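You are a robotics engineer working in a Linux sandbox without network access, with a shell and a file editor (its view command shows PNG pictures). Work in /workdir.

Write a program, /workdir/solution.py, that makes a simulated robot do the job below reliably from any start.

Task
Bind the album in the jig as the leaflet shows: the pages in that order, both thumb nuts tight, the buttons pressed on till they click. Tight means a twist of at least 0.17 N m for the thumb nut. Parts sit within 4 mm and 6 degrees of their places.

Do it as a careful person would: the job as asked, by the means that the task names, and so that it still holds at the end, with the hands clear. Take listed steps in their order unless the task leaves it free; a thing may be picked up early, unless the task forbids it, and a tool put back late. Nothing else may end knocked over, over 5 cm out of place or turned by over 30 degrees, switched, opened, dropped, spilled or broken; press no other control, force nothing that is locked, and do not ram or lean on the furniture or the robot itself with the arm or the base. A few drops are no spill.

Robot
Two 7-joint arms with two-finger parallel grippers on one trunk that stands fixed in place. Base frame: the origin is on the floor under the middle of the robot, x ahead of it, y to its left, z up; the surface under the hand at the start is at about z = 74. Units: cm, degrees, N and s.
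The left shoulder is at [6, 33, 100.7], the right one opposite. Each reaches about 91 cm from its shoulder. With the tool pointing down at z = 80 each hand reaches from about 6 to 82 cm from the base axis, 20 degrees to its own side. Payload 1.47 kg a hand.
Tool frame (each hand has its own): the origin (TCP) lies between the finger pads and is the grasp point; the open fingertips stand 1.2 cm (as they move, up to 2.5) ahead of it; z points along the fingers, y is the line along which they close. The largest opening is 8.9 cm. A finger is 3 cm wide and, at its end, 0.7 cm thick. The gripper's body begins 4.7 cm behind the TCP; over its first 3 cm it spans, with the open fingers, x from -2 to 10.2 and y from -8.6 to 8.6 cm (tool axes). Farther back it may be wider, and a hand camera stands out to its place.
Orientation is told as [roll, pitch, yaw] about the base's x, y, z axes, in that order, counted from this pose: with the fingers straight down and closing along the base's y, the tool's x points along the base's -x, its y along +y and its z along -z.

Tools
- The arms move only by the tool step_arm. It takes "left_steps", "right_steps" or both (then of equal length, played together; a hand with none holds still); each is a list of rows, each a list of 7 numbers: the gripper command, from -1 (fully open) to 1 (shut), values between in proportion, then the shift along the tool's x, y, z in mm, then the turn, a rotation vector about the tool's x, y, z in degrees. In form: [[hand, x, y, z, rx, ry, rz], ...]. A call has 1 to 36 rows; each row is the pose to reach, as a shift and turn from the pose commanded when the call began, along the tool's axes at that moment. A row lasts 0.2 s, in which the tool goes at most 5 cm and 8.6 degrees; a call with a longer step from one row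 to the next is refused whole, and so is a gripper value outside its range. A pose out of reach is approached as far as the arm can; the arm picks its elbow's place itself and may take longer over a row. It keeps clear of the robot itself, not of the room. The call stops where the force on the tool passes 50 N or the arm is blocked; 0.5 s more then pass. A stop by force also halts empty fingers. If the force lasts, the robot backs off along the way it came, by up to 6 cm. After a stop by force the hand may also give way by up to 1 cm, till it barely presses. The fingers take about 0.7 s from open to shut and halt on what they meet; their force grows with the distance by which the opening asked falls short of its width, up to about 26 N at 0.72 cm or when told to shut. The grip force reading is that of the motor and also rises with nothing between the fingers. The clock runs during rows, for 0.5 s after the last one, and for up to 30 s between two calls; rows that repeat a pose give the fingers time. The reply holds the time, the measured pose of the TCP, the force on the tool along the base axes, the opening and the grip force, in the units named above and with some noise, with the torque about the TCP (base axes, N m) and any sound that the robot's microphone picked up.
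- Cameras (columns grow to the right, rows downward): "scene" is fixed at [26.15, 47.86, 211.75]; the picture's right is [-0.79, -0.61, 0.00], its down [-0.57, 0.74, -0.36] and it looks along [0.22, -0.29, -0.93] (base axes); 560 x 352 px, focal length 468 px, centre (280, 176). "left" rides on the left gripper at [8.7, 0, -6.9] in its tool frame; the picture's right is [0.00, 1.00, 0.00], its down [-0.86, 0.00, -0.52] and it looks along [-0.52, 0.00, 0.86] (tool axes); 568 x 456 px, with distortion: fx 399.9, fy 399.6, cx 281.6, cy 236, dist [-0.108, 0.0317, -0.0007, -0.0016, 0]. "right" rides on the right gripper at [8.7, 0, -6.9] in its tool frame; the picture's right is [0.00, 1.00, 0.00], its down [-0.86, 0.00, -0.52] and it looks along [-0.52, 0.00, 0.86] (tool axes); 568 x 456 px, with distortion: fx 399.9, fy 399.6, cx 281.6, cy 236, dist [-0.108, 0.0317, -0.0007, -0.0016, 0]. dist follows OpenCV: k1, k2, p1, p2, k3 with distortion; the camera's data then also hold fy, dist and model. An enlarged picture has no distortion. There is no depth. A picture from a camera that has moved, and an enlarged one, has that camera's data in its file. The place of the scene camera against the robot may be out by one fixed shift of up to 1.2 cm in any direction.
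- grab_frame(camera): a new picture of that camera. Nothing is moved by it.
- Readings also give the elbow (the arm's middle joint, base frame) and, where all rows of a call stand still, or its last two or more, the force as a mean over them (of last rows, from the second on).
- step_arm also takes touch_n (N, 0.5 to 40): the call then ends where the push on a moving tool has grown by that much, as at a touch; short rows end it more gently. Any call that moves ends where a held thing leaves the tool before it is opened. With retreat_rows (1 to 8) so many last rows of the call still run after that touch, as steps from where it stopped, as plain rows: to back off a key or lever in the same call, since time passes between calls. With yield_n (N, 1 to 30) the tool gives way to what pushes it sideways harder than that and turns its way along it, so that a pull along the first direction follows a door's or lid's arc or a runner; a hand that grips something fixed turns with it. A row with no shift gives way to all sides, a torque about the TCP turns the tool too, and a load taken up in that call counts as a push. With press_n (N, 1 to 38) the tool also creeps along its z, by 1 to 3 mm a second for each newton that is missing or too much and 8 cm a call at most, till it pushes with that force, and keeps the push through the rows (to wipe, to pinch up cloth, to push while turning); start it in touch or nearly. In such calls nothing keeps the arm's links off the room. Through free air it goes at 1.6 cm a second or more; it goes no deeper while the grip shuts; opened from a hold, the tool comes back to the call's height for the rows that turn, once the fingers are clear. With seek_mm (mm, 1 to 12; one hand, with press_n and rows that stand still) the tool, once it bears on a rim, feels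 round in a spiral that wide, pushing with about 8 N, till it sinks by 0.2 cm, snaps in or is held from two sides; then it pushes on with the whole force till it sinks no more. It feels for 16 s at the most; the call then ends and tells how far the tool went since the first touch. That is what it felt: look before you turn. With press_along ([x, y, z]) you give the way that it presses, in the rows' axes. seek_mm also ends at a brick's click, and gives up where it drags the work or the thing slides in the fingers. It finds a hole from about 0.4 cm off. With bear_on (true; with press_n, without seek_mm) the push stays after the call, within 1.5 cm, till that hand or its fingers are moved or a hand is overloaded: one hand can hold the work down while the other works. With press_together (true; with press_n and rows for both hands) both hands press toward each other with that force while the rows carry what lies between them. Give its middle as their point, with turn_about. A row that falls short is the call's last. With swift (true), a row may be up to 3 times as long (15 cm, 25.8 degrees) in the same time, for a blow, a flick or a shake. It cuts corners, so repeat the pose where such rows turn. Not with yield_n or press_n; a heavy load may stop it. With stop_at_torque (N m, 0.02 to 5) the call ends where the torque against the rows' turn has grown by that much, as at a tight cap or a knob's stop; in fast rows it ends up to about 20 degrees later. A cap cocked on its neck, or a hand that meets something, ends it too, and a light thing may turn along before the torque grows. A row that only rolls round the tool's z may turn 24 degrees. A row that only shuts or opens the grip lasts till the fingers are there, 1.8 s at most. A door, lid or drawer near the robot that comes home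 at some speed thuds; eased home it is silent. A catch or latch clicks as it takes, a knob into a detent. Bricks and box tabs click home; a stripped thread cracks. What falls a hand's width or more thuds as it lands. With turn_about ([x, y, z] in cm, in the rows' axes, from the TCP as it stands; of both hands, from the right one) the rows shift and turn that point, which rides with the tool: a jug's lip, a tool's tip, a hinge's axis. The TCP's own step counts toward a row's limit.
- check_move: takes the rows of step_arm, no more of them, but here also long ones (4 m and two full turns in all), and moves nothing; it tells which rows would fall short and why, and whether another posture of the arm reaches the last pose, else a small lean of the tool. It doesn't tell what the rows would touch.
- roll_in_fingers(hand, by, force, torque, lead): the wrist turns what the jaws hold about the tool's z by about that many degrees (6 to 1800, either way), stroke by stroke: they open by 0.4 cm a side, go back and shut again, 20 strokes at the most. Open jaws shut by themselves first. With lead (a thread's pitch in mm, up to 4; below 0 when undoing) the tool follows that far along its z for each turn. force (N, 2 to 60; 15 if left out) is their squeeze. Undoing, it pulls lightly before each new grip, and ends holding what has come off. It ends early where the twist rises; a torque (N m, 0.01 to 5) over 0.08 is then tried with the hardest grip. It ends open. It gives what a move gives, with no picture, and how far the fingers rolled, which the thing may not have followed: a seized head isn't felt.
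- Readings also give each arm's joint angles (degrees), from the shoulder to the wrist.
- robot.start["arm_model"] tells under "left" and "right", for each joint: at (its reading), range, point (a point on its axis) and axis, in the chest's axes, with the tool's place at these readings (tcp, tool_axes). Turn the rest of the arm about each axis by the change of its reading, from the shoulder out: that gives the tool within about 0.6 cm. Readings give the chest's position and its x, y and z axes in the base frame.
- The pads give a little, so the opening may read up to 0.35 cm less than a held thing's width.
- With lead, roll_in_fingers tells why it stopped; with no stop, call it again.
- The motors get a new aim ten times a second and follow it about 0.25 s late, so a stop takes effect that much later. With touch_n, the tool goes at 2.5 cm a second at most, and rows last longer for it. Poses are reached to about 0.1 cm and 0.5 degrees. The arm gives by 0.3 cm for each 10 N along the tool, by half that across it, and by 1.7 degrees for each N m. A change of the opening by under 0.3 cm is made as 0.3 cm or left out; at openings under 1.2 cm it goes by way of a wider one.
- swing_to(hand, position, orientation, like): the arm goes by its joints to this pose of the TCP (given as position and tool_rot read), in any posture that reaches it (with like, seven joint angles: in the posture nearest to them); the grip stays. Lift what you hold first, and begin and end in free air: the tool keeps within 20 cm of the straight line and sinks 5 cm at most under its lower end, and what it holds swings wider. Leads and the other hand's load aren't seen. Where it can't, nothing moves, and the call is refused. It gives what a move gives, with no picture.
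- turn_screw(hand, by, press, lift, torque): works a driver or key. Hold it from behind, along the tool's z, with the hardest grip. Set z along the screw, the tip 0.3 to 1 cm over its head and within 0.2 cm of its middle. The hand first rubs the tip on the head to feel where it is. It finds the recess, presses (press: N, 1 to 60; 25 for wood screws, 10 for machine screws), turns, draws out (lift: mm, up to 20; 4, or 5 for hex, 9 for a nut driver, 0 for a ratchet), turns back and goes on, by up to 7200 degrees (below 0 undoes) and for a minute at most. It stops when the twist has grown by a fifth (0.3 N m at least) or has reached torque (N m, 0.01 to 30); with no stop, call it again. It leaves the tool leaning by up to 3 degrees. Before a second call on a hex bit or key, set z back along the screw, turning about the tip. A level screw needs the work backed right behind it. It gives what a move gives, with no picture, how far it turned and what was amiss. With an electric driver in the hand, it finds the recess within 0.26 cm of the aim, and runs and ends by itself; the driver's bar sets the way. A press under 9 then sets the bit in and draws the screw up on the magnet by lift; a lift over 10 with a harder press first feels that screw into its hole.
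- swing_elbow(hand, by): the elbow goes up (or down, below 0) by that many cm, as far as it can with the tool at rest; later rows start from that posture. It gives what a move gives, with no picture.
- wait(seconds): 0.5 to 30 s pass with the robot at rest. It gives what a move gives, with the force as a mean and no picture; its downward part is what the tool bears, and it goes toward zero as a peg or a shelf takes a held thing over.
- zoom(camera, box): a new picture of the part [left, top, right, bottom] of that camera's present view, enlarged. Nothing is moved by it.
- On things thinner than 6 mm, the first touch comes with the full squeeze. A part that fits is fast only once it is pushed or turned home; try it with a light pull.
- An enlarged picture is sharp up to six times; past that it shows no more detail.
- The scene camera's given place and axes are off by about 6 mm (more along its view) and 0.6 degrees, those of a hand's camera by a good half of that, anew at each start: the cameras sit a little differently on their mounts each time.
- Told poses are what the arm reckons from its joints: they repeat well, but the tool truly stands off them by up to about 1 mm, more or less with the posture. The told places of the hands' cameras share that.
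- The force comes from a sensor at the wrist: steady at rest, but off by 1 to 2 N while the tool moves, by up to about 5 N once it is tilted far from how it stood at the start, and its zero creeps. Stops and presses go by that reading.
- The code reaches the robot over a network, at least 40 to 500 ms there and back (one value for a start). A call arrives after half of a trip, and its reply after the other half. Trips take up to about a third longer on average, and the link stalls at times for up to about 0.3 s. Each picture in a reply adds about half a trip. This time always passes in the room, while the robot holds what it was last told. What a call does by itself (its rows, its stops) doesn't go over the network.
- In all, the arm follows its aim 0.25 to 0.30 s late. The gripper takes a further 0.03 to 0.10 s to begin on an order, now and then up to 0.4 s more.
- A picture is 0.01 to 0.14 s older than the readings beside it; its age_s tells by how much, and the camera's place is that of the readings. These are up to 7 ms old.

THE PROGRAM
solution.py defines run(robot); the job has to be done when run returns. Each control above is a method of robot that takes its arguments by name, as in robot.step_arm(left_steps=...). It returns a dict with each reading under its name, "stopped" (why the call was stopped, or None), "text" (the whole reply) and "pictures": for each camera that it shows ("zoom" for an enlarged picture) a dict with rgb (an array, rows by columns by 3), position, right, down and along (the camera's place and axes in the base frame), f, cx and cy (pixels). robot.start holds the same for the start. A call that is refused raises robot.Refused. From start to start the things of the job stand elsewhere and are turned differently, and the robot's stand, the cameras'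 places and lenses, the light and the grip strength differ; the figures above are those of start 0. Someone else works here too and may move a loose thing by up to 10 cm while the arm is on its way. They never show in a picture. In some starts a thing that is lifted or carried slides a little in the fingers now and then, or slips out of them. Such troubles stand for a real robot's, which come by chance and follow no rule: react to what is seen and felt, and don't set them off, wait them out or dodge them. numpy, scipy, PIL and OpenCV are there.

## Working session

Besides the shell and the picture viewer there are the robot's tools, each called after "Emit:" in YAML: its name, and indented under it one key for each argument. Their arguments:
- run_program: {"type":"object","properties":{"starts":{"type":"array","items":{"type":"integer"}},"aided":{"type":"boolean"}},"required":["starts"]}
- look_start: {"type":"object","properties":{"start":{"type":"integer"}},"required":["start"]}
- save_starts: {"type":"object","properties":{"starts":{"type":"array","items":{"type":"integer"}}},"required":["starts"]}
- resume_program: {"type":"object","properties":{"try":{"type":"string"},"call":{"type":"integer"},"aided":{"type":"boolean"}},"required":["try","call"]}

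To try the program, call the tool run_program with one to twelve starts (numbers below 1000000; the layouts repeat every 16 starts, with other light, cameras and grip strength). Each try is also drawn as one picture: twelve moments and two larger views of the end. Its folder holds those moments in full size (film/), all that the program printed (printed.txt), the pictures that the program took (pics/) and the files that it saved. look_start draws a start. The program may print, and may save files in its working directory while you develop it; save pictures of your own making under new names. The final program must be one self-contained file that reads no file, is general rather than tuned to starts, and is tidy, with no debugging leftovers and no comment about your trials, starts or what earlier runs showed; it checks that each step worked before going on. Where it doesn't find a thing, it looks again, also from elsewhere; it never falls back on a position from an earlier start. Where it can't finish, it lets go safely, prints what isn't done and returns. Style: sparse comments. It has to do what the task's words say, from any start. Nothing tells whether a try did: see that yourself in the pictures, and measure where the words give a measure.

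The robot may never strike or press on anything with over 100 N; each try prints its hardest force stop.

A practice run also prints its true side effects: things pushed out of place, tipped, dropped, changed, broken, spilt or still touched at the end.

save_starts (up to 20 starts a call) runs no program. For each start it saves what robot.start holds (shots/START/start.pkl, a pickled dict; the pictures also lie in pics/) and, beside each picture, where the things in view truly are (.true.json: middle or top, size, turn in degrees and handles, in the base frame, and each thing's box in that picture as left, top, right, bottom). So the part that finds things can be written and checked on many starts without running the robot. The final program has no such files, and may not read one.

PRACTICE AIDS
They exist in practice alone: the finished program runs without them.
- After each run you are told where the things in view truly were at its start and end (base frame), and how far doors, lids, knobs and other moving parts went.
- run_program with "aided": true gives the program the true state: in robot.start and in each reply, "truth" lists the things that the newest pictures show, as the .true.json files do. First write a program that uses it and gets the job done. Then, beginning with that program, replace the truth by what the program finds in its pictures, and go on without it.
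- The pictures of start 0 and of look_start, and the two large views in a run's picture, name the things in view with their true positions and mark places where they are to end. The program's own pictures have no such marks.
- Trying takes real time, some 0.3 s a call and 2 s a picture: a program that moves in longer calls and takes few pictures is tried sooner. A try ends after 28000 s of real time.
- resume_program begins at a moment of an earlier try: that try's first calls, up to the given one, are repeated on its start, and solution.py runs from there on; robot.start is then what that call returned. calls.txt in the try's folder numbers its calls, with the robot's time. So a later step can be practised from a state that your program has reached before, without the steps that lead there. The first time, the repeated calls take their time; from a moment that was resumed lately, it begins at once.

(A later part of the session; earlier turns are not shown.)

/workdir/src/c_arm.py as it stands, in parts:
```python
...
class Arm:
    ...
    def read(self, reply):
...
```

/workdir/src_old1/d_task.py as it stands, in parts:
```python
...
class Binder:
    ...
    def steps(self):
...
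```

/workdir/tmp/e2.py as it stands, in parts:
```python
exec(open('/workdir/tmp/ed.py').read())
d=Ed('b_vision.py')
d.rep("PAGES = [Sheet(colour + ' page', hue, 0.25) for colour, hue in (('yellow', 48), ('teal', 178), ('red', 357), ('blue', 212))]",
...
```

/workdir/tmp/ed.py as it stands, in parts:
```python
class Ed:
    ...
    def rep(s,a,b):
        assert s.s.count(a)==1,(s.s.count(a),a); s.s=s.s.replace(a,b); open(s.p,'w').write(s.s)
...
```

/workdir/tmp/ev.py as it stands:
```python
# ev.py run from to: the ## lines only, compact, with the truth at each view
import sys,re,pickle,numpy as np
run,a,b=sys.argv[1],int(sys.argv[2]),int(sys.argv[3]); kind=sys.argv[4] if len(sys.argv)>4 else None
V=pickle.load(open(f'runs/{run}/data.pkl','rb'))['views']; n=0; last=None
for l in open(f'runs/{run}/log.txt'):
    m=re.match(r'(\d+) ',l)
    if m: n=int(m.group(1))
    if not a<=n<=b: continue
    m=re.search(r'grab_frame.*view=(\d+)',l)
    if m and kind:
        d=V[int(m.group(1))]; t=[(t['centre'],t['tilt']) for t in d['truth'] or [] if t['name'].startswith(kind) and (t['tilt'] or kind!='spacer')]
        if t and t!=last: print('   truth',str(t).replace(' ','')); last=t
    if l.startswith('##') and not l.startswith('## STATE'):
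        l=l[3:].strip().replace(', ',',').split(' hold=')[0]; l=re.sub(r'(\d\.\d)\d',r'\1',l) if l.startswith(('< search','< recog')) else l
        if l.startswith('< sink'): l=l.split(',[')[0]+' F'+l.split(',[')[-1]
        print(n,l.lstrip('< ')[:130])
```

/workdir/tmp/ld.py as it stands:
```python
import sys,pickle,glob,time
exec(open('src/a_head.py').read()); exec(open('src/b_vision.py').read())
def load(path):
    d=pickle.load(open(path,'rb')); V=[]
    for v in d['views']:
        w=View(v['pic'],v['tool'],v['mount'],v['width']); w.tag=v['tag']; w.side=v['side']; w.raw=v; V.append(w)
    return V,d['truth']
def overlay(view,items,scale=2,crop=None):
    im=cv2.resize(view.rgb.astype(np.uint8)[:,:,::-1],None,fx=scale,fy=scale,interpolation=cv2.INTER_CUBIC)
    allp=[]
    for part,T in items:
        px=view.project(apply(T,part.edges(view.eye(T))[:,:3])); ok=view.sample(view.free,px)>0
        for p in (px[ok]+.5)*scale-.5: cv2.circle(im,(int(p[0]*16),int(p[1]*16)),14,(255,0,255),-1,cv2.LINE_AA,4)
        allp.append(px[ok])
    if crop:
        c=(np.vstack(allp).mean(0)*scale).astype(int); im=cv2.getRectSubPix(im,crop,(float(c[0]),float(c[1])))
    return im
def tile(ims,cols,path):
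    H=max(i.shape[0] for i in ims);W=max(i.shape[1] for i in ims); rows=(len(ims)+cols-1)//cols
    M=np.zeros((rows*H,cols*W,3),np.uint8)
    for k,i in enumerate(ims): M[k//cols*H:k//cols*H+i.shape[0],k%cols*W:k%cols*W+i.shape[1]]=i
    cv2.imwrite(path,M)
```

Emit:
run_program:
  starts: [100,101,102,103,104,105,106,107,108,109,110,111]

```text
start 100: the program ran to its end; ended at 1215 s after 448 calls; force stops 0; side effects: none; picture: runs/032_start100/film.png
truly, at the start (base frame, cm): binding jig middle [59.0, 8.5, 74.7], turned -90.0 degrees; brown back cover middle [61.0, 42.2, 77.8], turned -90.0 degrees; spacer strip middle [49.4, 27.8, 75.5], turned 0.0 degrees; yellow album page middle [50.4, -22.8, 75.1], turned -90.0 degrees; spacer strip middle [55.2, 27.8, 75.5], turned 0.0 degrees; teal album page middle [50.4, 42.2, 75.1], turned -90.0 degrees; spacer strip middle [61.0, 27.8, 75.5], turned 0.0 degrees; red album page middle [71.6, 42.2, 75.1], turned -90.0 degrees; spacer strip middle [66.8, 27.8, 75.5], turned 0.0 degrees; blue album page middle [71.6, -22.8, 75.1], turned -90.0 degrees; spacer strip middle [72.6, 27.8, 75.5], turned 0.0 degrees; purple front cover middle [61.0, -22.8, 75.1], turned -90.0 degrees; thumb nut middle [52.1, -9.4, 75.2], turned 135.0 degrees; thumb nut middle [57.6, -4.0, 74.9], turned -180.0 degrees; pink snap button middle [67.0, -8.5, 75.6], turned 90.0 degrees; green snap button middle [62.0, -8.5, 75.6], turned 90.0 degrees
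truly, at the end (base frame, cm): binding jig middle [59.0, 8.5, 74.7], turned -90.0 degrees; brown back cover middle [58.9, 8.5, 78.0], turned 90.0 degrees; yellow album page middle [58.9, 8.4, 76.3], turned 90.0 degrees; teal album page middle [58.9, 8.5, 77.3], turned 90.0 degrees; red album page middle [58.9, 8.5, 78.2], turned 90.0 degrees; blue album page middle [58.9, 8.4, 79.2], turned 90.0 degrees; purple front cover middle [58.8, 8.4, 80.2], turned 90.0 degrees; thumb nut middle [55.9, 2.6, 80.7], turned 71.0 degrees; thumb nut middle [61.9, 2.6, 80.7], turned 8.0 degrees; pink snap button middle [55.8, 12.9, 80.5], turned 73.0 degrees; green snap button middle [58.8, 12.9, 80.5], turned 120.0 degrees; orange snap button middle [61.8, 13.0, 80.5], turned 119.0 degrees; yellow t-shirt middle [57.3, -44.0, 77.2], its own corners (two of the hem, then the upper outer ends) [[49.4, -44.5, 74.1], [56.6, -43.7, 74.1], [62.3, -53.9, 74.1], [51.8, -36.4, 74.1]], the middle of its top edge [65.7, -46.3, 74.5], 21% lying open; spacer tray middle [61.0, 36.0, 74.6], turned -90.0 degrees; album tray middle [61.0, -18.0, 74.6], turned -90.0 degrees; orange napkin middle [59.4, 65.0, 76.6], its own corners [[57.0, 71.9, 75.8], [44.6, 60.6, 74.0], [69.3, 60.0, 79.3], [68.2, 67.8, 74.0]], 29% lying open

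start 101: the program ran to its end; ended at 1051 s after 409 calls; force stops 0; side effects: none; picture: runs/032_start101/film.png
truly, at the start (base frame, cm): binding jig middle [59.0, 3.5, 74.7], turned -90.0 degrees; brown back cover middle [61.0, 37.2, 77.8], turned -90.0 degrees; spacer strip middle [49.4, 22.8, 75.5], turned 0.0 degrees; yellow album page middle [48.2, -28.1, 75.1], turned -93.0 degrees; spacer strip middle [55.2, 22.8, 75.5], turned 0.0 degrees; teal album page middle [50.4, 37.2, 75.1], turned -90.0 degrees; spacer strip middle [61.0, 22.8, 75.5], turned 0.0 degrees; red album page middle [71.6, 37.2, 75.1], turned -90.0 degrees; spacer strip middle [66.8, 22.8, 75.5], turned 0.0 degrees; blue album page middle [69.4, -29.3, 75.1], turned -93.0 degrees; spacer strip middle [72.6, 22.8, 75.5], turned 0.0 degrees; purple front cover middle [58.8, -28.7, 75.1], turned -93.0 degrees; thumb nut middle [65.1, -10.4, 74.9], turned 148.0 degrees; thumb nut middle [55.9, -9.8, 74.9], turned -81.0 degrees; pink snap button middle [65.6, -14.8, 75.6], turned 87.0 degrees; green snap button middle [60.6, -14.5, 75.6], turned 87.0 degrees
truly, at the end (base frame, cm): binding jig middle [59.0, 3.5, 74.7], turned -90.0 degrees; brown back cover middle [59.0, 3.6, 78.0], turned -90.0 degrees; spacer strip middle [59.2, 9.5, 79.3], turned -90.0 degrees; yellow album page middle [59.1, 3.6, 76.3], turned -91.0 degrees; spacer strip middle [59.2, 9.5, 78.4], turned 90.0 degrees; teal album page middle [59.0, 3.6, 77.3], turned -91.0 degrees; spacer strip middle [59.1, 9.5, 77.4], turned 89.0 degrees; red album page middle [59.0, 3.6, 78.2], turned -90.0 degrees; spacer strip middle [59.1, 9.4, 75.5], turned 89.0 degrees; blue album page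 middle [59.1, 3.6, 79.2], turned -91.0 degrees; spacer strip middle [59.1, 9.5, 76.5], turned 90.0 degrees; purple front cover middle [59.0, 3.6, 80.2], turned -90.0 degrees; thumb nut middle [56.1, 9.5, 80.7], turned -14.0 degrees; thumb nut middle [62.1, 9.5, 80.7], turned 117.0 degrees; pink snap button middle [62.0, -1.0, 80.5], turned 71.0 degrees; green snap button middle [59.0, -0.9, 80.5], turned 72.0 degrees

start 102: the program ran to its end; ended at 1252 s after 495 calls; force stops 0; side effects: none; picture: runs/032_start102/film.png
truly, at the start (base frame, cm): binding jig middle [64.6, 9.0, 74.7], turned 167.0 degrees; brown back cover middle [61.0, 42.2, 77.8], turned -90.0 degrees; spacer strip middle [49.4, 27.8, 75.5], turned 0.0 degrees; yellow album page middle [50.4, -22.8, 75.1], turned -90.0 degrees; spacer strip middle [55.2, 27.8, 75.5], turned 0.0 degrees; teal album page middle [50.4, 42.2, 75.1], turned -90.0 degrees; spacer strip middle [61.0, 27.8, 75.5], turned 0.0 degrees; red album page middle [71.6, 42.2, 75.1], turned -90.0 degrees; spacer strip middle [66.8, 27.8, 75.5], turned 0.0 degrees; blue album page middle [71.6, -22.8, 75.1], turned -90.0 degrees; spacer strip middle [72.6, 27.8, 75.5], turned 0.0 degrees; purple front cover middle [61.0, -22.8, 75.1], turned -90.0 degrees; thumb nut middle [55.1, -12.8, 75.2], turned 167.0 degrees; thumb nut middle [50.1, -4.0, 74.9], turned -155.0 degrees; pink snap button middle [67.0, -8.5, 75.6], turned 90.0 degrees; green snap button middle [62.0, -8.5, 75.6], turned 90.0 degrees
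truly, at the end (base frame, cm): binding jig middle [64.6, 9.0, 74.7], turned 167.0 degrees; brown back cover middle [64.5, 9.0, 78.0], turned -13.0 degrees; teal album page middle [64.4, 9.0, 77.3], turned -13.0 degrees; purple front cover middle [64.5, 9.0, 80.2], turned -14.0 degrees; thumb nut middle [58.1, 7.4, 80.7], turned 133.0 degrees; thumb nut middle [59.5, 13.3, 80.7], turned -127.0 degrees; pink snap button middle [69.6, 10.9, 80.5], turned 3.0 degrees; green snap button middle [68.9, 8.0, 80.5], turned 16.0 degrees; orange snap button middle [68.2, 5.0, 80.5], turned 1.0 degrees; yellow t-shirt middle [57.3, -44.1, 77.2], its own corners (two of the hem, then the upper outer ends) [[49.4, -44.5, 74.1], [56.6, -43.7, 74.1], [62.2, -53.9, 74.1], [51.8, -36.4, 74.1]], the middle of its top edge [65.7, -46.4, 74.5], 21% lying open; spacer tray middle [61.0, 36.0, 74.6], turned -90.0 degrees; album tray middle [61.0, -18.0, 74.6], turned -90.0 degrees; orange napkin middle [59.5, 65.0, 76.6], its own corners [[57.0, 71.9, 75.8], [44.6, 60.6, 74.0], [69.4, 59.9, 79.3], [68.3, 67.8, 74.0]], 29% lying open

start 103: the program ran to its end; ended at 1110 s after 390 calls; force stops 0; side effects: none; picture: runs/032_start103/film.png
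truly, at the start (base frame, cm): binding jig middle [59.0, 8.5, 74.7], turned -90.0 degrees; brown back cover middle [60.6, 42.1, 77.8], turned -90.0 degrees; spacer strip middle [49.1, 27.6, 75.5], turned 0.0 degrees; yellow album page middle [50.4, -22.8, 75.1], turned -90.0 degrees; spacer strip middle [54.9, 27.7, 75.5], turned 0.0 degrees; teal album page middle [50.0, 42.0, 75.1], turned -90.0 degrees; spacer strip middle [60.7, 27.7, 75.5], turned 0.0 degrees; red album page middle [71.2, 42.2, 75.1], turned -90.0 degrees; spacer strip middle [66.5, 27.7, 75.5], turned 0.0 degrees; blue album page middle [71.6, -22.8, 75.1], turned -90.0 degrees; spacer strip middle [72.3, 27.8, 75.5], turned 0.0 degrees; purple front cover middle [61.0, -22.8, 75.1], turned -90.0 degrees; thumb nut middle [49.5, -8.5, 75.2], turned 90.0 degrees; thumb nut middle [55.5, -8.5, 75.2], turned 90.0 degrees; pink snap button middle [67.0, -8.5, 75.6], turned 90.0 degrees; green snap button middle [62.0, -8.5, 75.6], turned 90.0 degrees
truly, at the end (base frame, cm): binding jig middle [59.0, 8.5, 74.7], turned -90.0 degrees; brown back cover middle [59.0, 8.6, 78.0], turned 90.0 degrees; yellow album page middle [59.0, 8.6, 76.3], turned 90.0 degrees; teal album page middle [59.0, 8.7, 77.3], turned 90.0 degrees; red album page middle [59.0, 8.6, 78.2], turned 90.0 degrees; blue album page middle [59.0, 8.6, 79.2], turned 90.0 degrees; spacer strip middle [59.0, 2.7, 76.5], turned 90.0 degrees; purple front cover middle [58.9, 8.6, 80.2], turned 90.0 degrees; thumb nut middle [56.0, 2.7, 80.7], turned 41.0 degrees; thumb nut middle [62.0, 2.7, 80.7], turned 49.0 degrees; pink snap button middle [55.9, 13.1, 80.5], turned 74.0 degrees; green snap button middle [58.9, 13.1, 80.5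], turned 119.0 degrees; orange snap button middle [61.9, 13.1, 80.5], turned 105.0 degrees; yellow t-shirt middle [57.3, -44.0, 77.2], its own corners (two of the hem, then the upper outer ends) [[49.4, -44.5, 74.1], [56.6, -43.7, 74.1], [62.3, -53.9, 74.1], [51.8, -36.4, 74.1]], the middle of its top edge [65.7, -46.3, 74.5], 21% lying open; spacer tray middle [60.7, 35.9, 74.6], turned -90.0 degrees; album tray middle [61.0, -18.0, 74.6], turned -90.0 degrees
solution.py:505: RuntimeWarning: invalid value encountered in divide
  places = steps[1:-1] + 0.25 * peak * (after - before) / (2 * here - before - after + 1e-9 + ~peak)

start 104: the program ran to its end; ended at 1173 s after 426 calls; force stops 0; side effects: none; picture: runs/032_start104/film.png
truly, at the start (base frame, cm): binding jig middle [52.3, 7.1, 74.7], turned 150.0 degrees; brown back cover middle [61.0, 42.2, 77.8], turned -90.0 degrees; spacer strip middle [49.4, 27.8, 75.5], turned 0.0 degrees; yellow album page middle [50.4, -22.8, 75.1], turned -90.0 degrees; spacer strip middle [55.2, 27.8, 75.5], turned 0.0 degrees; teal album page middle [50.4, 42.2, 75.1], turned -90.0 degrees; spacer strip middle [61.0, 27.8, 75.5], turned 0.0 degrees; red album page middle [71.6, 42.2, 75.1], turned -90.0 degrees; spacer strip middle [66.8, 27.8, 75.5], turned 0.0 degrees; blue album page middle [71.6, -22.8, 75.1], turned -90.0 degrees; spacer strip middle [72.6, 27.8, 75.5], turned 0.0 degrees; purple front cover middle [61.0, -22.8, 75.1], turned -90.0 degrees; thumb nut middle [49.5, -8.5, 75.2], turned 90.0 degrees; thumb nut middle [53.8, -9.5, 75.2], turned 84.0 degrees; pink snap button middle [67.0, -8.5, 75.6], turned 90.0 degrees; green snap button middle [62.0, -8.5, 75.6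], turned 90.0 degrees
truly, at the end (base frame, cm): binding jig middle [52.3, 7.1, 74.7], turned 150.0 degrees; brown back cover middle [52.3, 7.2, 78.0], turned -30.0 degrees; spacer strip middle [47.3, 10.2, 79.3], turned 149.0 degrees; yellow album page middle [52.3, 7.2, 76.3], turned -30.0 degrees; spacer strip middle [47.3, 10.2, 78.4], turned 150.0 degrees; teal album page middle [52.3, 7.2, 77.3], turned -31.0 degrees; spacer strip middle [47.3, 10.2, 77.4], turned 149.0 degrees; red album page middle [52.3, 7.2, 78.2], turned -31.0 degrees; spacer strip middle [47.3, 10.2, 76.5], turned 150.0 degrees; blue album page middle [52.3, 7.2, 79.2], turned -30.0 degrees; spacer strip middle [47.2, 10.2, 75.5], turned 150.0 degrees; purple front cover middle [52.3, 7.2, 80.2], turned -30.0 degrees; thumb nut middle [48.7, 12.8, 80.7], turned 57.0 degrees; thumb nut middle [45.7, 7.6, 80.7], turned 50.0 degrees; pink snap button middle [57.7, 7.5, 80.5], turned 134.0 degrees; green snap button middle [56.2, 4.9, 80.5], turned 120.0 degrees

start 105: the program crashed; ended at 26 s after 15 calls; force stops 0; side effects: none; picture: runs/032_start105/film.png
truly, at the start (base frame, cm): binding jig middle [62.9, 6.3, 74.7], turned 6.0 degrees; brown back cover middle [61.0, 42.2, 77.8], turned -90.0 degrees; spacer strip middle [49.4, 27.8, 75.5], turned 0.0 degrees; yellow album page middle [48.2, -23.6, 75.1], turned -94.0 degrees; spacer strip middle [55.2, 27.8, 75.5], turned 0.0 degrees; teal album page middle [50.4, 42.2, 75.1], turned -90.0 degrees; spacer strip middle [61.0, 27.8, 75.5], turned 0.0 degrees; red album page middle [71.6, 42.2, 75.1], turned -90.0 degrees; spacer strip middle [66.8, 27.8, 75.5], turned 0.0 degrees; blue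 album page middle [69.4, -24.9, 75.1], turned -94.0 degrees; spacer strip middle [72.6, 27.8, 75.5], turned 0.0 degrees; purple front cover middle [58.8, -24.2, 75.1], turned -94.0 degrees; thumb nut middle [48.2, -9.2, 75.2], turned 86.0 degrees; thumb nut middle [52.1, -13.1, 75.2], turned -112.0 degrees; pink snap button middle [65.7, -10.4, 75.6], turned 86.0 degrees; green snap button middle [60.7, -10.0, 75.6], turned 86.0 degrees
truly, at the end (base frame, cm): binding jig middle [62.9, 6.3, 74.7], turned 6.0 degrees; brown back cover middle [61.0, 42.2, 77.8], turned -90.0 degrees; spacer strip middle [49.4, 27.8, 75.5], turned 0.0 degrees; yellow album page middle [48.2, -23.6, 75.1], turned -94.0 degrees; spacer strip middle [55.2, 27.8, 75.5], turned 0.0 degrees; teal album page middle [50.4, 42.2, 75.1], turned -90.0 degrees; spacer strip middle [61.0, 27.8, 75.5], turned 0.0 degrees; red album page middle [71.6, 42.2, 75.1], turned -90.0 degrees; spacer strip middle [66.8, 27.8, 75.5], turned 0.0 degrees; blue album page middle [69.4, -24.9, 75.1], turned -94.0 degrees; spacer strip middle [72.6, 27.8, 75.5], turned 0.0 degrees; purple front cover middle [58.8, -24.2, 75.1], turned -94.0 degrees; thumb nut middle [48.2, -9.2, 75.2], turned 86.0 degrees; thumb nut middle [52.1, -13.1, 75.2], turned -112.0 degrees; pink snap button middle [65.7, -10.4, 75.6], turned 86.0 degrees; green snap button middle [60.7, -10.0, 75.6], turned 86.0 degrees
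solution.py:505: RuntimeWarning: invalid value encountered in divide
  places = steps[1:-1] + 0.25 * peak * (after - before) / (2 * here - before - after + 1e-9 + ~peak)
  r = _umath_linalg.det(a, signature=signature)
Traceback (most recent call last):
  File "solution.py", line 1426, in run
    binder.prepare()
    ~~~~~~~~~~~~~~^^
  File "solution.py", line 1023, in prepare
    self.survey()
    ~~~~~~~~~~~^^
  File "solution.py", line 889, in survey
    self.places[part] = distinct([match for view in views for match in detect(view, part, 24, self.table)])
                                                                       ~~~~~~^^^^^^^^^^^^^^^^^^^^^^^^^^^^
  File "solution.py", line 566, in detect
    view.matches[key] = [sight(view, part, T, table) for T in rough]
                         ~~~~~^^^^^^^^^^^^^^^^^^^^^^
  File "solution.py", line 543, in sight
    T = fit(view, part, T, [0.5, 0.5, 0.6, 0, 0, spin], reach)
  File "solution.py", line 507, in fit
    d, so_far = np.zeros(6), offset(np.eye(4), inv(prior) @ T)
                             ~~~~~~^^^^^^^^^^^^^^^^^^^^^^^^^^^
  File "solution.py", line 44, in offset
    spin = Rotation.from_matrix(B[:3, :3] @ A[:3, :3].T).as_rotvec(degrees=True)
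           ~~~~~~~~~~~~~~~~~~~~^^^^^^^^^^^^^^^^^^^^^^^^^
  File "scipy/spatial/transform/_rotation.pyx", line 1159, in scipy.spatial.transform._rotation.Rotation.from_matrix
numpy.linalg.LinAlgError: SVD did not converge

start 106: the program ran to its end; ended at 1130 s after 416 calls; force stops 0; side effects: none; picture: runs/032_start106/film.png
truly, at the start (base frame, cm): binding jig middle [52.9, 3.3, 74.7], turned 89.0 degrees; brown back cover middle [61.0, 37.2, 77.8], turned -90.0 degrees; spacer strip middle [49.4, 22.8, 75.5], turned 0.0 degrees; yellow album page middle [50.4, -27.8, 75.1], turned -90.0 degrees; spacer strip middle [55.2, 22.8, 75.5], turned 0.0 degrees; teal album page middle [50.4, 37.2, 75.1], turned -90.0 degrees; spacer strip middle [61.0, 22.8, 75.5], turned 0.0 degrees; red album page middle [71.6, 37.2, 75.1], turned -90.0 degrees; spacer strip middle [66.8, 22.8, 75.5], turned 0.0 degrees; blue album page middle [71.6, -27.8, 75.1], turned -90.0 degrees; spacer strip middle [72.6, 22.8, 75.5], turned 0.0 degrees; purple front cover middle [61.0, -27.8, 75.1], turned -90.0 degrees; thumb nut middle [48.2, -17.7, 75.2], turned -11.0 degrees; thumb nut middle [48.0, -9.1, 74.9], turned -111.0 degrees; pink snap button middle [67.0, -13.5, 75.6], turned 90.0 degrees; green snap button middle [62.0, -13.5, 75.6], turned 90.0 degrees
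truly, at the end (base frame, cm): binding jig middle [52.9, 3.3, 74.7], turned 89.0 degrees; brown back cover middle [52.8, 3.2, 78.0], turned 89.0 degrees; spacer strip middle [52.7, -2.7, 79.3], turned -91.0 degrees; yellow album page middle [52.8, 3.3, 76.3], turned 89.0 degrees; teal album page middle [52.9, 3.2, 77.3], turned 89.0 degrees; red album page middle [52.8, 3.2, 78.2], turned 89.0 degrees; blue album page middle [52.8, 3.3, 79.2], turned 89.0 degrees; purple front cover middle [52.8, 3.3, 80.2], turned 89.0 degrees; thumb nut middle [55.8, -2.7, 80.7], turned -59.0 degrees; thumb nut middle [49.8, -2.6, 80.7], turned 68.0 degrees; pink snap button middle [49.9, 7.8, 80.5], turned 74.0 degrees; green snap button middle [52.9, 7.8, 80.5], turned 72.0 degrees; orange snap button middle [55.9, 7.7, 80.5], turned 73.0 degrees; yellow t-shirt middle [57.3, -49.0, 77.2], its own corners (two of the hem, then the upper outer ends) [[49.4, -49.5, 74.1], [56.6, -48.7, 74.1], [62.3, -58.9, 74.1], [51.8, -41.4, 74.1]], the middle of its top edge [65.7, -51.3, 74.5], 21% lying open; spacer tray middle [61.0, 31.0, 74.6], turned -90.0 degrees; album tray middle [61.0, -23.0, 74.6], turned -90.0 degrees

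start 107: the program ran to its end; ended at 1022 s after 379 calls; force stops 0; side effects: none; picture: runs/032_start107/film.png
truly, at the start (base frame, cm): binding jig middle [51.9, 7.7, 74.7], turned -18.0 degrees; brown back cover middle [61.0, 42.2, 77.8], turned -90.0 degrees; spacer strip middle [49.4, 27.8, 75.5], turned 0.0 degrees; yellow album page middle [50.4, -22.8, 75.1], turned -90.0 degrees; spacer strip middle [55.2, 27.8, 75.5], turned 0.0 degrees; teal album page middle [50.4, 42.2, 75.1], turned -90.0 degrees; spacer strip middle [61.0, 27.8, 75.5], turned 0.0 degrees; red album page middle [71.6, 42.2, 75.1], turned -90.0 degrees; spacer strip middle [66.8, 27.8, 75.5], turned 0.0 degrees; blue album page middle [71.6, -22.8, 75.1], turned -90.0 degrees; spacer strip middle [72.6, 27.8, 75.5], turned 0.0 degrees; purple front cover middle [61.0, -22.8, 75.1], turned -90.0 degrees; thumb nut middle [58.2, -10.2, 75.2], turned 69.0 degrees; thumb nut middle [55.2, -4.0, 74.9], turned 12.0 degrees; pink snap button middle [67.0, -8.5, 75.6], turned 90.0 degrees; green snap button middle [62.0, -8.5, 75.6], turned 90.0 degrees
truly, at the end (base frame, cm): binding jig middle [51.9, 7.7, 74.7], turned -18.0 degrees; brown back cover middle [51.9, 7.8, 78.0], turned -17.0 degrees; spacer strip middle [46.3, 9.5, 79.3], turned -17.0 degrees; yellow album page middle [51.9, 7.7, 76.3], turned -18.0 degrees; spacer strip middle [46.3, 9.6, 78.4], turned -17.0 degrees; teal album page middle [52.0, 7.8, 77.3], turned -17.0 degrees; spacer strip middle [46.3, 9.5, 77.4], turned -17.0 degrees; red album page middle [52.0, 7.8, 78.2], turned -17.0 degrees; spacer strip middle [46.3, 9.5, 75.5], turned -18.0 degrees; blue album page middle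 [52.0, 7.9, 79.2], turned -17.0 degrees; spacer strip middle [46.3, 9.5, 76.5], turned -17.0 degrees; purple front cover middle [52.0, 7.9, 80.2], turned -17.0 degrees; thumb nut middle [45.4, 6.7, 80.7], turned 20.0 degrees; thumb nut middle [47.2, 12.4, 80.7], turned -159.0 degrees; pink snap button middle [57.2, 9.4, 80.5], turned 147.0 degrees; green snap button middle [56.3, 6.5, 80.5], turned 134.0 degrees

start 108: the program ran to its end; ended at 1103 s after 459 calls; force stops 0; side effects: none; picture: runs/032_start108/film.png
truly, at the start (base frame, cm): binding jig middle [66.0, 9.5, 74.7], turned -1.0 degrees; brown back cover middle [61.0, 42.2, 77.8], turned -90.0 degrees; spacer strip middle [49.4, 27.8, 75.5], turned 0.0 degrees; yellow album page middle [50.4, -22.8, 75.1], turned -90.0 degrees; spacer strip middle [55.2, 27.8, 75.5], turned 0.0 degrees; teal album page middle [50.4, 42.2, 75.1], turned -90.0 degrees; spacer strip middle [61.0, 27.8, 75.5], turned 0.0 degrees; red album page middle [71.6, 42.2, 75.1], turned -90.0 degrees; spacer strip middle [66.8, 27.8, 75.5], turned 0.0 degrees; blue album page middle [71.6, -22.8, 75.1], turned -90.0 degrees; spacer strip middle [72.6, 27.8, 75.5], turned 0.0 degrees; purple front cover middle [61.0, -22.8, 75.1], turned -90.0 degrees; thumb nut middle [59.3, -12.7, 75.2], turned 30.0 degrees; thumb nut middle [56.7, -4.0, 74.9], turned 172.0 degrees; pink snap button middle [67.0, -8.5, 75.6], turned 90.0 degrees; green snap button middle [62.0, -8.5, 75.6], turned 90.0 degrees
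truly, at the end (base frame, cm): binding jig middle [66.0, 9.5, 74.7], turned -1.0 degrees; brown back cover middle [65.9, 9.5, 78.0], turned -1.0 degrees; yellow album page middle [65.9, 9.6, 76.4], turned -1.0 degrees; teal album page middle [66.0, 9.6, 77.3], turned -1.0 degrees; red album page middle [66.0, 9.6, 78.2], turned -1.0 degrees; blue album page middle [66.0, 9.6, 79.2], turned -1.0 degrees; purple front cover middle [66.0, 9.6, 80.2], turned -1.0 degrees; thumb nut middle [60.0, 6.7, 80.7], turned -21.0 degrees; thumb nut middle [60.1, 12.7, 80.7], turned -174.0 degrees; pink snap button middle [70.5, 12.5, 80.5], turned 10.0 degrees; green snap button middle [70.5, 9.5, 80.5], turned 28.0 degrees; orange snap button middle [70.4, 6.5, 80.5], turned 13.0 degrees; yellow t-shirt middle [57.3, -44.0, 77.2], its own corners (two of the hem, then the upper outer ends) [[49.4, -44.5, 74.1], [56.6, -43.7, 74.1], [62.3, -53.9, 74.1], [51.8, -36.4, 74.1]], the middle of its top edge [65.7, -46.3, 74.5], 21% lying open; spacer tray middle [61.0, 36.0, 74.6], turned -90.0 degrees; album tray middle [61.0, -18.0, 74.6], turned -90.0 degrees; orange napkin middle [59.4, 65.0, 76.6], its own corners [[57.0, 71.9, 75.8], [44.6, 60.6, 74.0], [69.3, 60.0, 79.3], [68.2, 67.8, 74.0]], 29% lying open

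start 109: the program ran to its end; ended at 1302 s after 486 calls; force stops 0; side effects: none; picture: runs/032_start109/film.png
truly, at the start (base frame, cm): binding jig middle [62.7, 11.9, 74.7], turned -172.0 degrees; brown back cover middle [61.0, 42.2, 77.8], turned -90.0 degrees; spacer strip middle [49.4, 27.8, 75.5], turned 0.0 degrees; yellow album page middle [50.4, -22.8, 75.1], turned -90.0 degrees; spacer strip middle [55.2, 27.8, 75.5], turned 0.0 degrees; teal album page middle [50.4, 42.2, 75.1], turned -90.0 degrees; spacer strip middle [61.0, 27.8, 75.5], turned 0.0 degrees; red album page middle [71.6, 42.2, 75.1], turned -90.0 degrees; spacer strip middle [66.8, 27.8, 75.5], turned 0.0 degrees; blue album page middle [71.6, -22.8, 75.1], turned -90.0 degrees; spacer strip middle [72.6, 27.8, 75.5], turned 0.0 degrees; purple front cover middle [61.0, -22.8, 75.1], turned -90.0 degrees; thumb nut middle [64.2, -4.0, 74.9], turned -68.0 degrees; thumb nut middle [52.4, -3.9, 74.9], turned -140.0 degrees; pink snap button middle [67.0, -8.5, 75.6], turned 90.0 degrees; green snap button middle [62.0, -8.5, 75.6], turned 90.0 degrees
truly, at the end (base frame, cm): binding jig middle [62.7, 11.9, 74.7], turned -172.0 degrees; brown back cover middle [62.7, 12.0, 78.0], turned 8.0 degrees; yellow album page middle [62.7, 12.1, 76.3], turned 8.0 degrees; teal album page middle [62.8, 12.0, 77.3], turned 8.0 degrees; red album page middle [62.8, 12.0, 78.2], turned 8.0 degrees; blue album page middle [62.7, 11.9, 79.2], turned 8.0 degrees; purple front cover middle [62.7, 12.0, 80.2], turned 8.0 degrees; thumb nut middle [57.3, 8.2, 80.7], turned 140.0 degrees; thumb nut middle [56.4, 14.1, 80.7], turned 58.0 degrees; pink snap button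 middle [66.8, 15.6, 80.5], turned 22.0 degrees; green snap button middle [67.2, 12.6, 80.5], turned 38.0 degrees; orange snap button middle [67.6, 9.6, 80.5], turned 24.0 degrees; yellow t-shirt middle [57.3, -44.0, 77.2], its own corners (two of the hem, then the upper outer ends) [[49.4, -44.5, 74.1], [56.6, -43.7, 74.1], [62.3, -53.9, 74.1], [51.8, -36.4, 74.1]], the middle of its top edge [65.7, -46.3, 74.5], 21% lying open; spacer tray middle [61.0, 36.0, 74.6], turned -90.0 degrees; album tray middle [61.0, -18.0, 74.6], turned -90.0 degrees; orange napkin middle [59.4, 65.0, 76.6], its own corners [[57.0, 71.9, 75.8], [44.6, 60.6, 74.0], [69.3, 60.0, 79.3], [68.2, 67.8, 74.0]], 29% lying open

start 110: the program ran to its end; ended at 1064 s after 384 calls; force stops 0; side effects: none; picture: runs/032_start110/film.png
truly, at the start (base frame, cm): binding jig middle [58.8, 5.6, 74.7], turned 174.0 degrees; brown back cover middle [65.1, 37.8, 77.8], turned -88.0 degrees; spacer strip middle [54.1, 22.9, 75.5], turned 2.0 degrees; yellow album page middle [55.4, -27.8, 75.1], turned -90.0 degrees; spacer strip middle [59.9, 23.1, 75.5], turned 2.0 degrees; teal album page middle [54.5, 37.3, 75.1], turned -88.0 degrees; spacer strip middle [65.7, 23.4, 75.5], turned 2.0 degrees; red album page middle [75.7, 38.2, 75.1], turned -88.0 degrees; spacer strip middle [71.5, 23.6, 75.5], turned 2.0 degrees; blue album page middle [76.6, -27.8, 75.1], turned -90.0 degrees; spacer strip middle [77.3, 23.9, 75.5], turned 2.0 degrees; purple front cover middle [66.0, -27.8, 75.1], turned -90.0 degrees; thumb nut middle [60.0, -14.0, 75.2], turned -14.0 degrees; thumb nut middle [53.0, -9.1, 74.9], turned 36.0 degrees; pink snap button middle [72.0, -13.5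, 75.6], turned 90.0 degrees; green snap button middle [67.0, -13.5, 75.6], turned 90.0 degrees
truly, at the end (base frame, cm): binding jig middle [58.8, 5.6, 74.7], turned 174.0 degrees; brown back cover middle [58.7, 5.7, 78.0], turned -6.0 degrees; spacer strip middle [52.8, 6.3, 79.3], turned -6.0 degrees; yellow album page middle [58.7, 5.7, 76.3], turned -6.0 degrees; spacer strip middle [52.9, 6.3, 78.4], turned -6.0 degrees; teal album page middle [58.8, 5.6, 77.3], turned -6.0 degrees; spacer strip middle [52.9, 6.3, 76.5], turned -6.0 degrees; red album page middle [58.7, 5.7, 78.2], turned -6.0 degrees; spacer strip middle [52.9, 6.3, 77.4], turned -6.0 degrees; blue album page middle [58.7, 5.5, 79.2], turned -7.0 degrees; spacer strip middle [52.8, 6.3, 75.5], turned -6.0 degrees; purple front cover middle [58.7, 5.7, 80.2], turned -6.0 degrees; thumb nut middle [52.6, 3.3, 80.7], turned -59.0 degrees; thumb nut middle [53.2, 9.3, 80.7], turned -101.0 degrees; pink snap button middle [63.5, 8.2, 80.5], turned 158.0 degrees; green snap button middle [63.2, 5.2, 80.5], turned 159.0 degrees

start 111: the program ran to its end; ended at 1075 s after 388 calls; force stops 0; side effects: none; picture: runs/032_start111/film.png
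truly, at the start (base frame, cm): binding jig middle [54.5, 9.0, 74.7], turned -77.0 degrees; brown back cover middle [61.0, 42.2, 77.8], turned -90.0 degrees; spacer strip middle [49.4, 27.8, 75.5], turned 0.0 degrees; yellow album page middle [49.1, -22.8, 75.1], turned -93.0 degrees; spacer strip middle [55.2, 27.8, 75.5], turned 0.0 degrees; teal album page middle [50.4, 42.2, 75.1], turned -90.0 degrees; spacer strip middle [61.0, 27.8, 75.5], turned 0.0 degrees; red album page middle [71.6, 42.2, 75.1], turned -90.0 degrees; spacer strip middle [66.8, 27.8, 75.5], turned 0.0 degrees; blue album page middle [70.3, -23.7, 75.1], turned -93.0 degrees; spacer strip middle [72.6, 27.8, 75.5], turned 0.0 degrees; purple front cover middle [59.7, -23.3, 75.1], turned -93.0 degrees; thumb nut middle [50.2, -7.9, 75.2], turned 59.0 degrees; thumb nut middle [59.4, -4.4, 74.9], turned 151.0 degrees; pink snap button middle [66.3, -9.2, 75.6], turned 87.0 degrees; green snap button middle [61.3, -9.0, 75.6], turned 87.0 degrees
truly, at the end (base frame, cm): binding jig middle [54.5, 9.0, 74.7], turned -77.0 degrees; brown back cover middle [54.5, 9.1, 78.0], turned -78.0 degrees; spacer strip middle [53.2, 14.9, 79.3], turned 102.0 degrees; yellow album page middle [54.4, 9.1, 76.3], turned -78.0 degrees; spacer strip middle [53.3, 14.9, 78.4], turned 102.0 degrees; teal album page middle [54.5, 9.2, 77.3], turned -78.0 degrees; spacer strip middle [53.2, 14.9, 77.4], turned 102.0 degrees; red album page middle [54.5, 9.2, 78.2], turned -78.0 degrees; spacer strip middle [53.2, 14.9, 75.5], turned 103.0 degrees; blue album page middle [54.5, 9.1, 79.2], turned -78.0 degrees; spacer strip middle [53.2, 14.9, 76.5], turned 102.0 degrees; purple front cover middle [54.5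, 9.1, 80.2], turned -78.0 degrees; thumb nut middle [56.2, 15.5, 80.7], turned 4.0 degrees; thumb nut middle [50.3, 14.2, 80.7], turned 13.0 degrees; pink snap button middle [58.4, 5.4, 80.5], turned 85.0 degrees; green snap button middle [55.4, 4.7, 80.5], turned 70.0 degrees
```

```bash
cd /workdir && python3 - <<'E'
exec(open('/workdir/tmp/ed.py').read())
d=Ed('b_vision.py')
d.rep('''        places = steps[1:-1] + 0.25 * peak * (after - before) / (2 * here - before - after + 1e-9 + ~peak)
''','''        places = steps[1:-1] + 0.25 * peak * (after - before) / np.maximum(2 * here - before - after, 1e-6)
''')
E
grep -n "np.maximum(2 \* here" src/b_vision.py; grep -n " / " src/*.py | grep -v z_dev | cut -c1-170; ls runs/032_start100; cat tmp/ed.py
```

```text
416:        places = steps[1:-1] + 0.25 * peak * (after - before) / np.maximum(2 * here - before - after, 1e-6)
src/a_head.py:57:    return (angle + period / 2) % period - period / 2
src/a_head.py:77:    return camera[:2, 3] + camera[:2, 2] * (z - camera[2, 3]) / camera[2, 2]
src/a_head.py:82:    rays = [(point - eye) / np.linalg.norm(point - eye) for eye, point in zip(eyes, points)]
src/a_head.py:89:    return np.sqrt(5.25 ** 2 - (opening / 2 - 1) ** 2) - 2.72
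src/b_vision.py:15:    n = max(1, int(length / pitch))
src/b_vision.py:16:    points = a + np.outer((np.arange(n) + 0.5) / n, b - a)
src/b_vision.py:17:    return np.hstack([points, np.tile((b - a) / length, (n, 1))])
src/b_vision.py:21:    n = max(3, int(np.radians(sweep) * radius / pitch))
src/b_vision.py:22:    a = np.radians(middle + sweep * ((np.arange(n) + 0.5) / n - 0.5))
src/b_vision.py:33:        outward = np.array([b[1] - a[1], a[0] - b[0]]) / np.linalg.norm(b - a)
src/b_vision.py:44:    half = np.degrees(np.arccos(radius / np.hypot(eye[0] - x, eye[1] - y)))
src/b_vision.py:211:        T = shift(-side * DISC / 2, 0, r) @ turn(y=90 * side)
src/b_vision.py:217:            points[:, 2] = np.round(points[:, 2] / 0.3) * 0.3
src/b_vision.py:278:    gx, gy = (vivid(cv2.Sobel(image, cv2.CV_32F, dx, 1 - dx, scale=1 / 8)) for dx in (1, 0))
src/b_vision.py:280:    return (xx - yy + 2j * xy) / (xx + yy + 0.04 ** 2)
src/b_vision.py:295:        tip, y = fingertip(opening), opening / 2
src/b_vision.py:309:        x, y = (np.clip(q[..., k] / np.maximum(q[..., 2], 0.1), -1.5, 1.5) for k in (0, 1))
src/b_vision.py:326:        median = np.median(self.sample(self.rgb, pixels)[seen], 0) / 255
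src/b_vision.py:332:        scale = (steps[1] - steps[0]) * self.focal[0] / (self.camera[2, 3] - plane[2, 3])
src/b_vision.py:352:        return free * np.linalg.norm(vivid((a - b) / ((a + b).mean(1, keepdims=True) / 2 + 30)), axis=2)
src/b_vision.py:369:        return float(np.mean((a - b) / (a + b + 0.06 ** 2)) * min(1, seen.mean() / expected))
src/b_vision.py:381:        p, t = np.rint((edges[:, 0] + 1j * edges[:, 1]) * spin / cell), (edges[:, 3] + 1j * edges[:, 4]) * spin
src/b_vision.py:385:    n = fft.next_fast_len(int(2 * (radius + part.radius) / cell) + 2)
src/b_vision.py:395:        best = scores.max(0) / len(edges) * (np.hypot(*np.meshgrid(steps, steps)) <= radius)
src/b_vision.py:396:        peaks = np.argwhere((best == ndimage.maximum_filter(best, int(1.2 / cell) | 1)) & (best > 0.12))
src/b_vision.py:406:    scale = view.focal[0] / np.linalg.norm(view.eye(T))
src/b_vision.py:411:        moved = [(view.project(apply(T @ pose(d), edges[:, :3])) - pixels) / d.sum() for d in tiny]
src/b_vision.py:416:        places = steps[1:-1] + 0.25 * peak * (after - before) / np.maximum(2 * here - before - after, 1e-6)
src/b_vision.py:417:        strength = peak * here ** 2 / (here + 0.15)
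src/b_vision.py:420:            pull = strength * np.exp(-0.5 * ((places - (J @ d)[:, None]) / width) ** 2)
src/b_vision.py:421:            share = pull / (pull.sum(1, keepdims=True) + 0.03)
src/b_vision.py:423:                                J.T @ (share * places).sum(1) - so_far / freedom ** 2)
src/b_vision.py:446:        return shift(*(ray * (z - P[2, 3]) / ray[2])) @ P
src/c_arm.py:73:        n = int(np.ceil(max(np.linalg.norm(d) / step, (abs(spin) + np.linalg.norm(lean)) / 8.0, 1) - 1e-6))
src/c_arm.py:75:                for k in np.arange(1, n + 1) / n]
src/c_arm.py:91:        grip = float(np.clip(1 - 2 * self.opening / self.span, -1, 1))
src/c_arm.py:116:        along = step / (np.linalg.norm(step) + 1e-9)
src/d_task.py:122:            lift = ray * max(0, self.stack - height) / ray[2]
src/d_task.py:194:            return np.r_[np.ravel([view.project(points) - seen for view, seen in zip(views, pixels)]), p[:6] / 0.4]
src/d_task.py:262:        over = fingertip(self.opening()) - z - np.maximum(0, np.abs(y) - self.opening() / 2 - 0.9) / 0.45
src/d_task.py:263:        return (over * np.clip(4 - 2 * np.abs(x), 0, 1))[np.abs(y) > self.part.width / 2 - 0.1].max(initial=0)
src/d_task.py:273:        middle = shift(*apply(T, [0, 0, part.height / 2]))
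src/d_task.py:277:            base = base @ shift(z=0.015 * (1 - follow) * tilt_of(T) - part.height / 2)
src/d_task.py:282:                    cost = askew + 10 * (slide > 0) + 2 * slide + 30 * (0 < follow < 1) + abs(arm.winding(tool)) / 60
src/d_task.py:358:        y, z = part.width / 2 + 0.6, fingertip(arm.opening) - 0.6
src/d_task.py:420:        arm.sink(tool(0, pitches[0]), DISC / 2, [0.6, 1.1], 2.5)
src/d_task.py:429:            self.tip_over(self.spot, DISC / 2)
calls.txt
film
film.png
pics
printed.txt
solution.py
class Ed:
    def __init__(s,p): s.p='/workdir/src/'+p; s.s=open(s.p).read()
    def rep(s,a,b):
        assert s.s.count(a)==1,(s.s.count(a),a); s.s=s.s.replace(a,b); open(s.p,'w').write(s.s)
    def between(s,a,b,new):
        i=s.s.index(a); j=s.s.index(b,i); s.s=s.s[:i]+new+s.s[j:]; open(s.p,'w').write(s.s)
```

View /workdir/runs/032_start102/film.png

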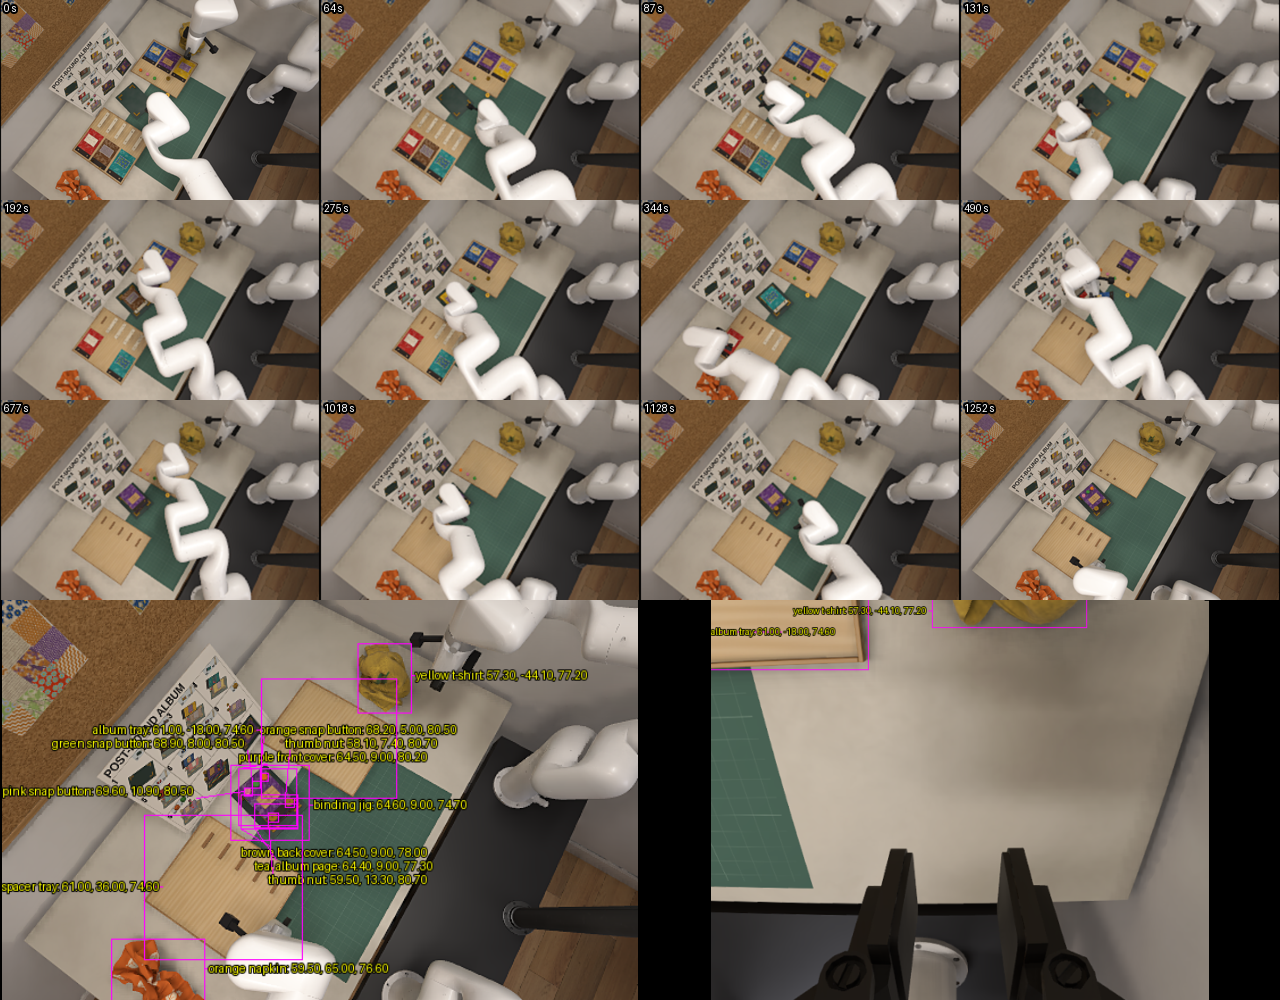

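```bash
cd /workdir && head -30 runs/032_start102/calls.txt | cut -c1-220; grep -c . runs/032_start1*/calls.txt; grep -h "roll_in" runs/032_start102/calls.txt | cut -c1-300; ls runs/032_start102/pics | head; ls runs/032_start102/film
```

```text
1 3.6 s swing_to
2 4.8 s step_arm
3 6.2 s swing_elbow
4 10.4 s swing_to
5 11.7 s step_arm
6 11.8 s grab_frame
7 14.3 s swing_to
8 16.3 s step_arm
9 19.1 s swing_to
10 21.4 s step_arm
11 21.5 s grab_frame
12 22.4 s swing_elbow
13 24.7 s swing_to
14 26.0 s step_arm
15 26.1 s grab_frame
16 57.8 s swing_to
17 60.3 s step_arm
18 63.9 s step_arm
19 65.9 s step_arm
20 68.5 s swing_to
21 69.9 s step_arm
22 70.0 s grab_frame
23 76.0 s step_arm
24 76.1 s grab_frame
25 81.5 s step_arm
26 81.6 s grab_frame
27 83.7 s step_arm
28 86.7 s swing_to
29 87.9 s step_arm
30 88.0 s grab_frame
runs/032_start100/calls.txt:448
runs/032_start101/calls.txt:409
runs/032_start102/calls.txt:495
runs/032_start103/calls.txt:390
runs/032_start104/calls.txt:426
runs/032_start105/calls.txt:15
runs/032_start106/calls.txt:416
runs/032_start107/calls.txt:379
runs/032_start108/calls.txt:459
runs/032_start109/calls.txt:486
runs/032_start110/calls.txt:384
runs/032_start111/calls.txt:388
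353 751.8 s roll_in_fingers
356 814.5 s roll_in_fingers
359 849.9 s roll_in_fingers
386 956.2 s roll_in_fingers
389 1017.9 s roll_in_fingers
392 1052.8 s roll_in_fingers
399 1071.9 s roll_in_fingers
405 1090.6 s roll_in_fingers
000_left.json
000_left.png
000_right.json
000_right.png
000_scene.json
000_scene.png
008_right.json
008_right.png
014_left.json
014_left.png
00_0s.png
01_64s.png
02_87s.png
03_131s.png
04_192s.png
05_275s.png
06_344s.png
07_490s.png
08_677s.png
09_1018s.png
10_1128s.png
11_1252s.png
```

```bash
cd /workdir && python3 tmp/ev.py 031_start71 470 700 green | cut -c1-170 | head -120
```

```text
   truth [([62.0,-8.5,75.6],0)]
474 recognise (v97,orange,<37.9 8.4 74.5 y-180.0 t0.0>,0.9)
476 recognise (v98,orange,<37.8 8.4 73.9 y180.0 t0.0>,0.9)
477 sink (-0.04,to,0.00 F1.9,0.5,-1.1])
478 take (l,True,1.95,[-0.01,0.0,0.02,-0.1,0.2,-0.2])
481 fit v99 orange q=0.91 d=[-0.02,-0.01,0.01,-0.0,-0.0,-0.0]
481 look_at_load [-0.03,-0.01,0.03,-0.1,0.2,-0.2]
481 fit v99 purple q=0.82 d=[0.01,0.19,-0.09,0.37,-0.51,-0.82]
481 find_album [-0.22,0.05,-0.09,0.51,0.37,-0.82]
483 sink (0.14,to,-0.40 F1.6,0.7,-0.4])
484 press (True,20,<61.92 13.03 82.23 y179.4 t0.8>,[2.3,1.3,20.1])
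486 > install (14,green)
486 search (green,None,(green,<61.4 -8.7 74.0 y0.0 t0.0>))
491 recognise (v100,green,<61.9 -8.4 75.1 y0.0 t0.0>,0.8)
494 recognise (v101,green,<62.0 -8.4 75.1 y-0.0 t0.0>,0.9)
495 sink (-0.04,to,0.00 F1.3,0.6,-0.9])
496 take (l,True,2.00,[0.1,0.0,0.02,0.0,-0.1,-0.1])
497 DROP in carry
499 !! Slipped  in play:693 (fit_part)
   truth [([56.9,0.3,75.6],156)]
501 search (green,<57.9 3.8 82.2 y166.4 t0.4>,(green/Upturned,<56.7 0.1 74.5 y-0.0 t0.0>))
507 recognise (v103,green,None,(0.3,<57.1 0.1 74.7 y-0.6 t26.1>))
507 !! Amiss  in approach:1106 (take)
514 search (green,<56.7 0.1 74.5 y-0.0 t0.0>,(green/Upturned,<56.9 0.3 74.5 y-0.0 t0.0>))
520 recognise (v105,green,None,(0.3,<57.0 0.2 75.1 y-0.0 t0.0>))
520 !! Amiss  in approach:1106 (take)
582 !! Amiss  in search:945 (search)
585 search (green,<56.9 0.3 74.5 y-0.0 t0.0>,(green/Upturned,<56.8 0.2 74.5 y-0.0 t0.0>))
591 recognise (v122,green,None,(0.3,<57.1 0.1 74.5 y-0.8 t26.8>))
591 !! Amiss  in approach:1106 (take)
598 search (green,<56.8 0.2 74.5 y-0.0 t0.0>,(green/Upturned,<56.9 0.4 74.5 y-0.0 t0.0>))
604 recognise (v124,green,None,(0.3,<57.0 -0.1 74.8 y-2.5 t36.5>))
604 !! Amiss  in approach:1106 (take)
666 !! Amiss  in search:945 (search)
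669 search (green,<56.9 0.4 74.5 y-0.0 t0.0>,(green/Upturned,<56.8 0.2 74.5 y-0.0 t0.0>))
675 recognise (v141,green,None,(0.3,<57.2 0.1 74.8 y-1.3 t28.0>))
675 !! Amiss  in approach:1106 (take)
682 search (green,<56.8 0.2 74.5 y-0.0 t0.0>,(green/Upturned,<56.9 0.3 74.5 y-0.0 t0.0>))
688 recognise (v143,green,None,(0.3,<57.1 -0.1 74.8 y-2.1 t36.8>))
688 !! Amiss  in approach:1106 (take)
```

```bash
cd /workdir && cat tmp/mo.py; python3 tmp/mo.py 2 1.2 031_start71:102 031_start71:103 031_start71:104 031_start71:105
```

```text
# mo.py cols scale run:idx ... raw views with their fits
exec(open('tmp/ld.py').read())
P={p.name:p for p in SHEETS+BUTTONS+[SPACER,NUT,JIG]}; ims=[]; C={}
for a in sys.argv[3:]:
    run,i=a.split(':'); raw=i.endswith('r'); i=int(i.rstrip('r'))
    if run not in C: C={run:pickle.load(open(f'runs/{run}/data.pkl','rb'))['views']}
    d=C[run][i]; v=View(d['pic'],d['tool'],d['mount'],d['width'])
    im=overlay(v,[] if raw else [(P[n],f['T']) for n,f in d['fits'].items() if n in P],float(sys.argv[2])); cv2.putText(im,a[4:]+' '+d['tag'].split('<')[0],(4,im.shape[0]-8),0,.5,(0,255,255),1); ims.append(im)
tile(ims,int(sys.argv[1]),'tmp/a.png')
```

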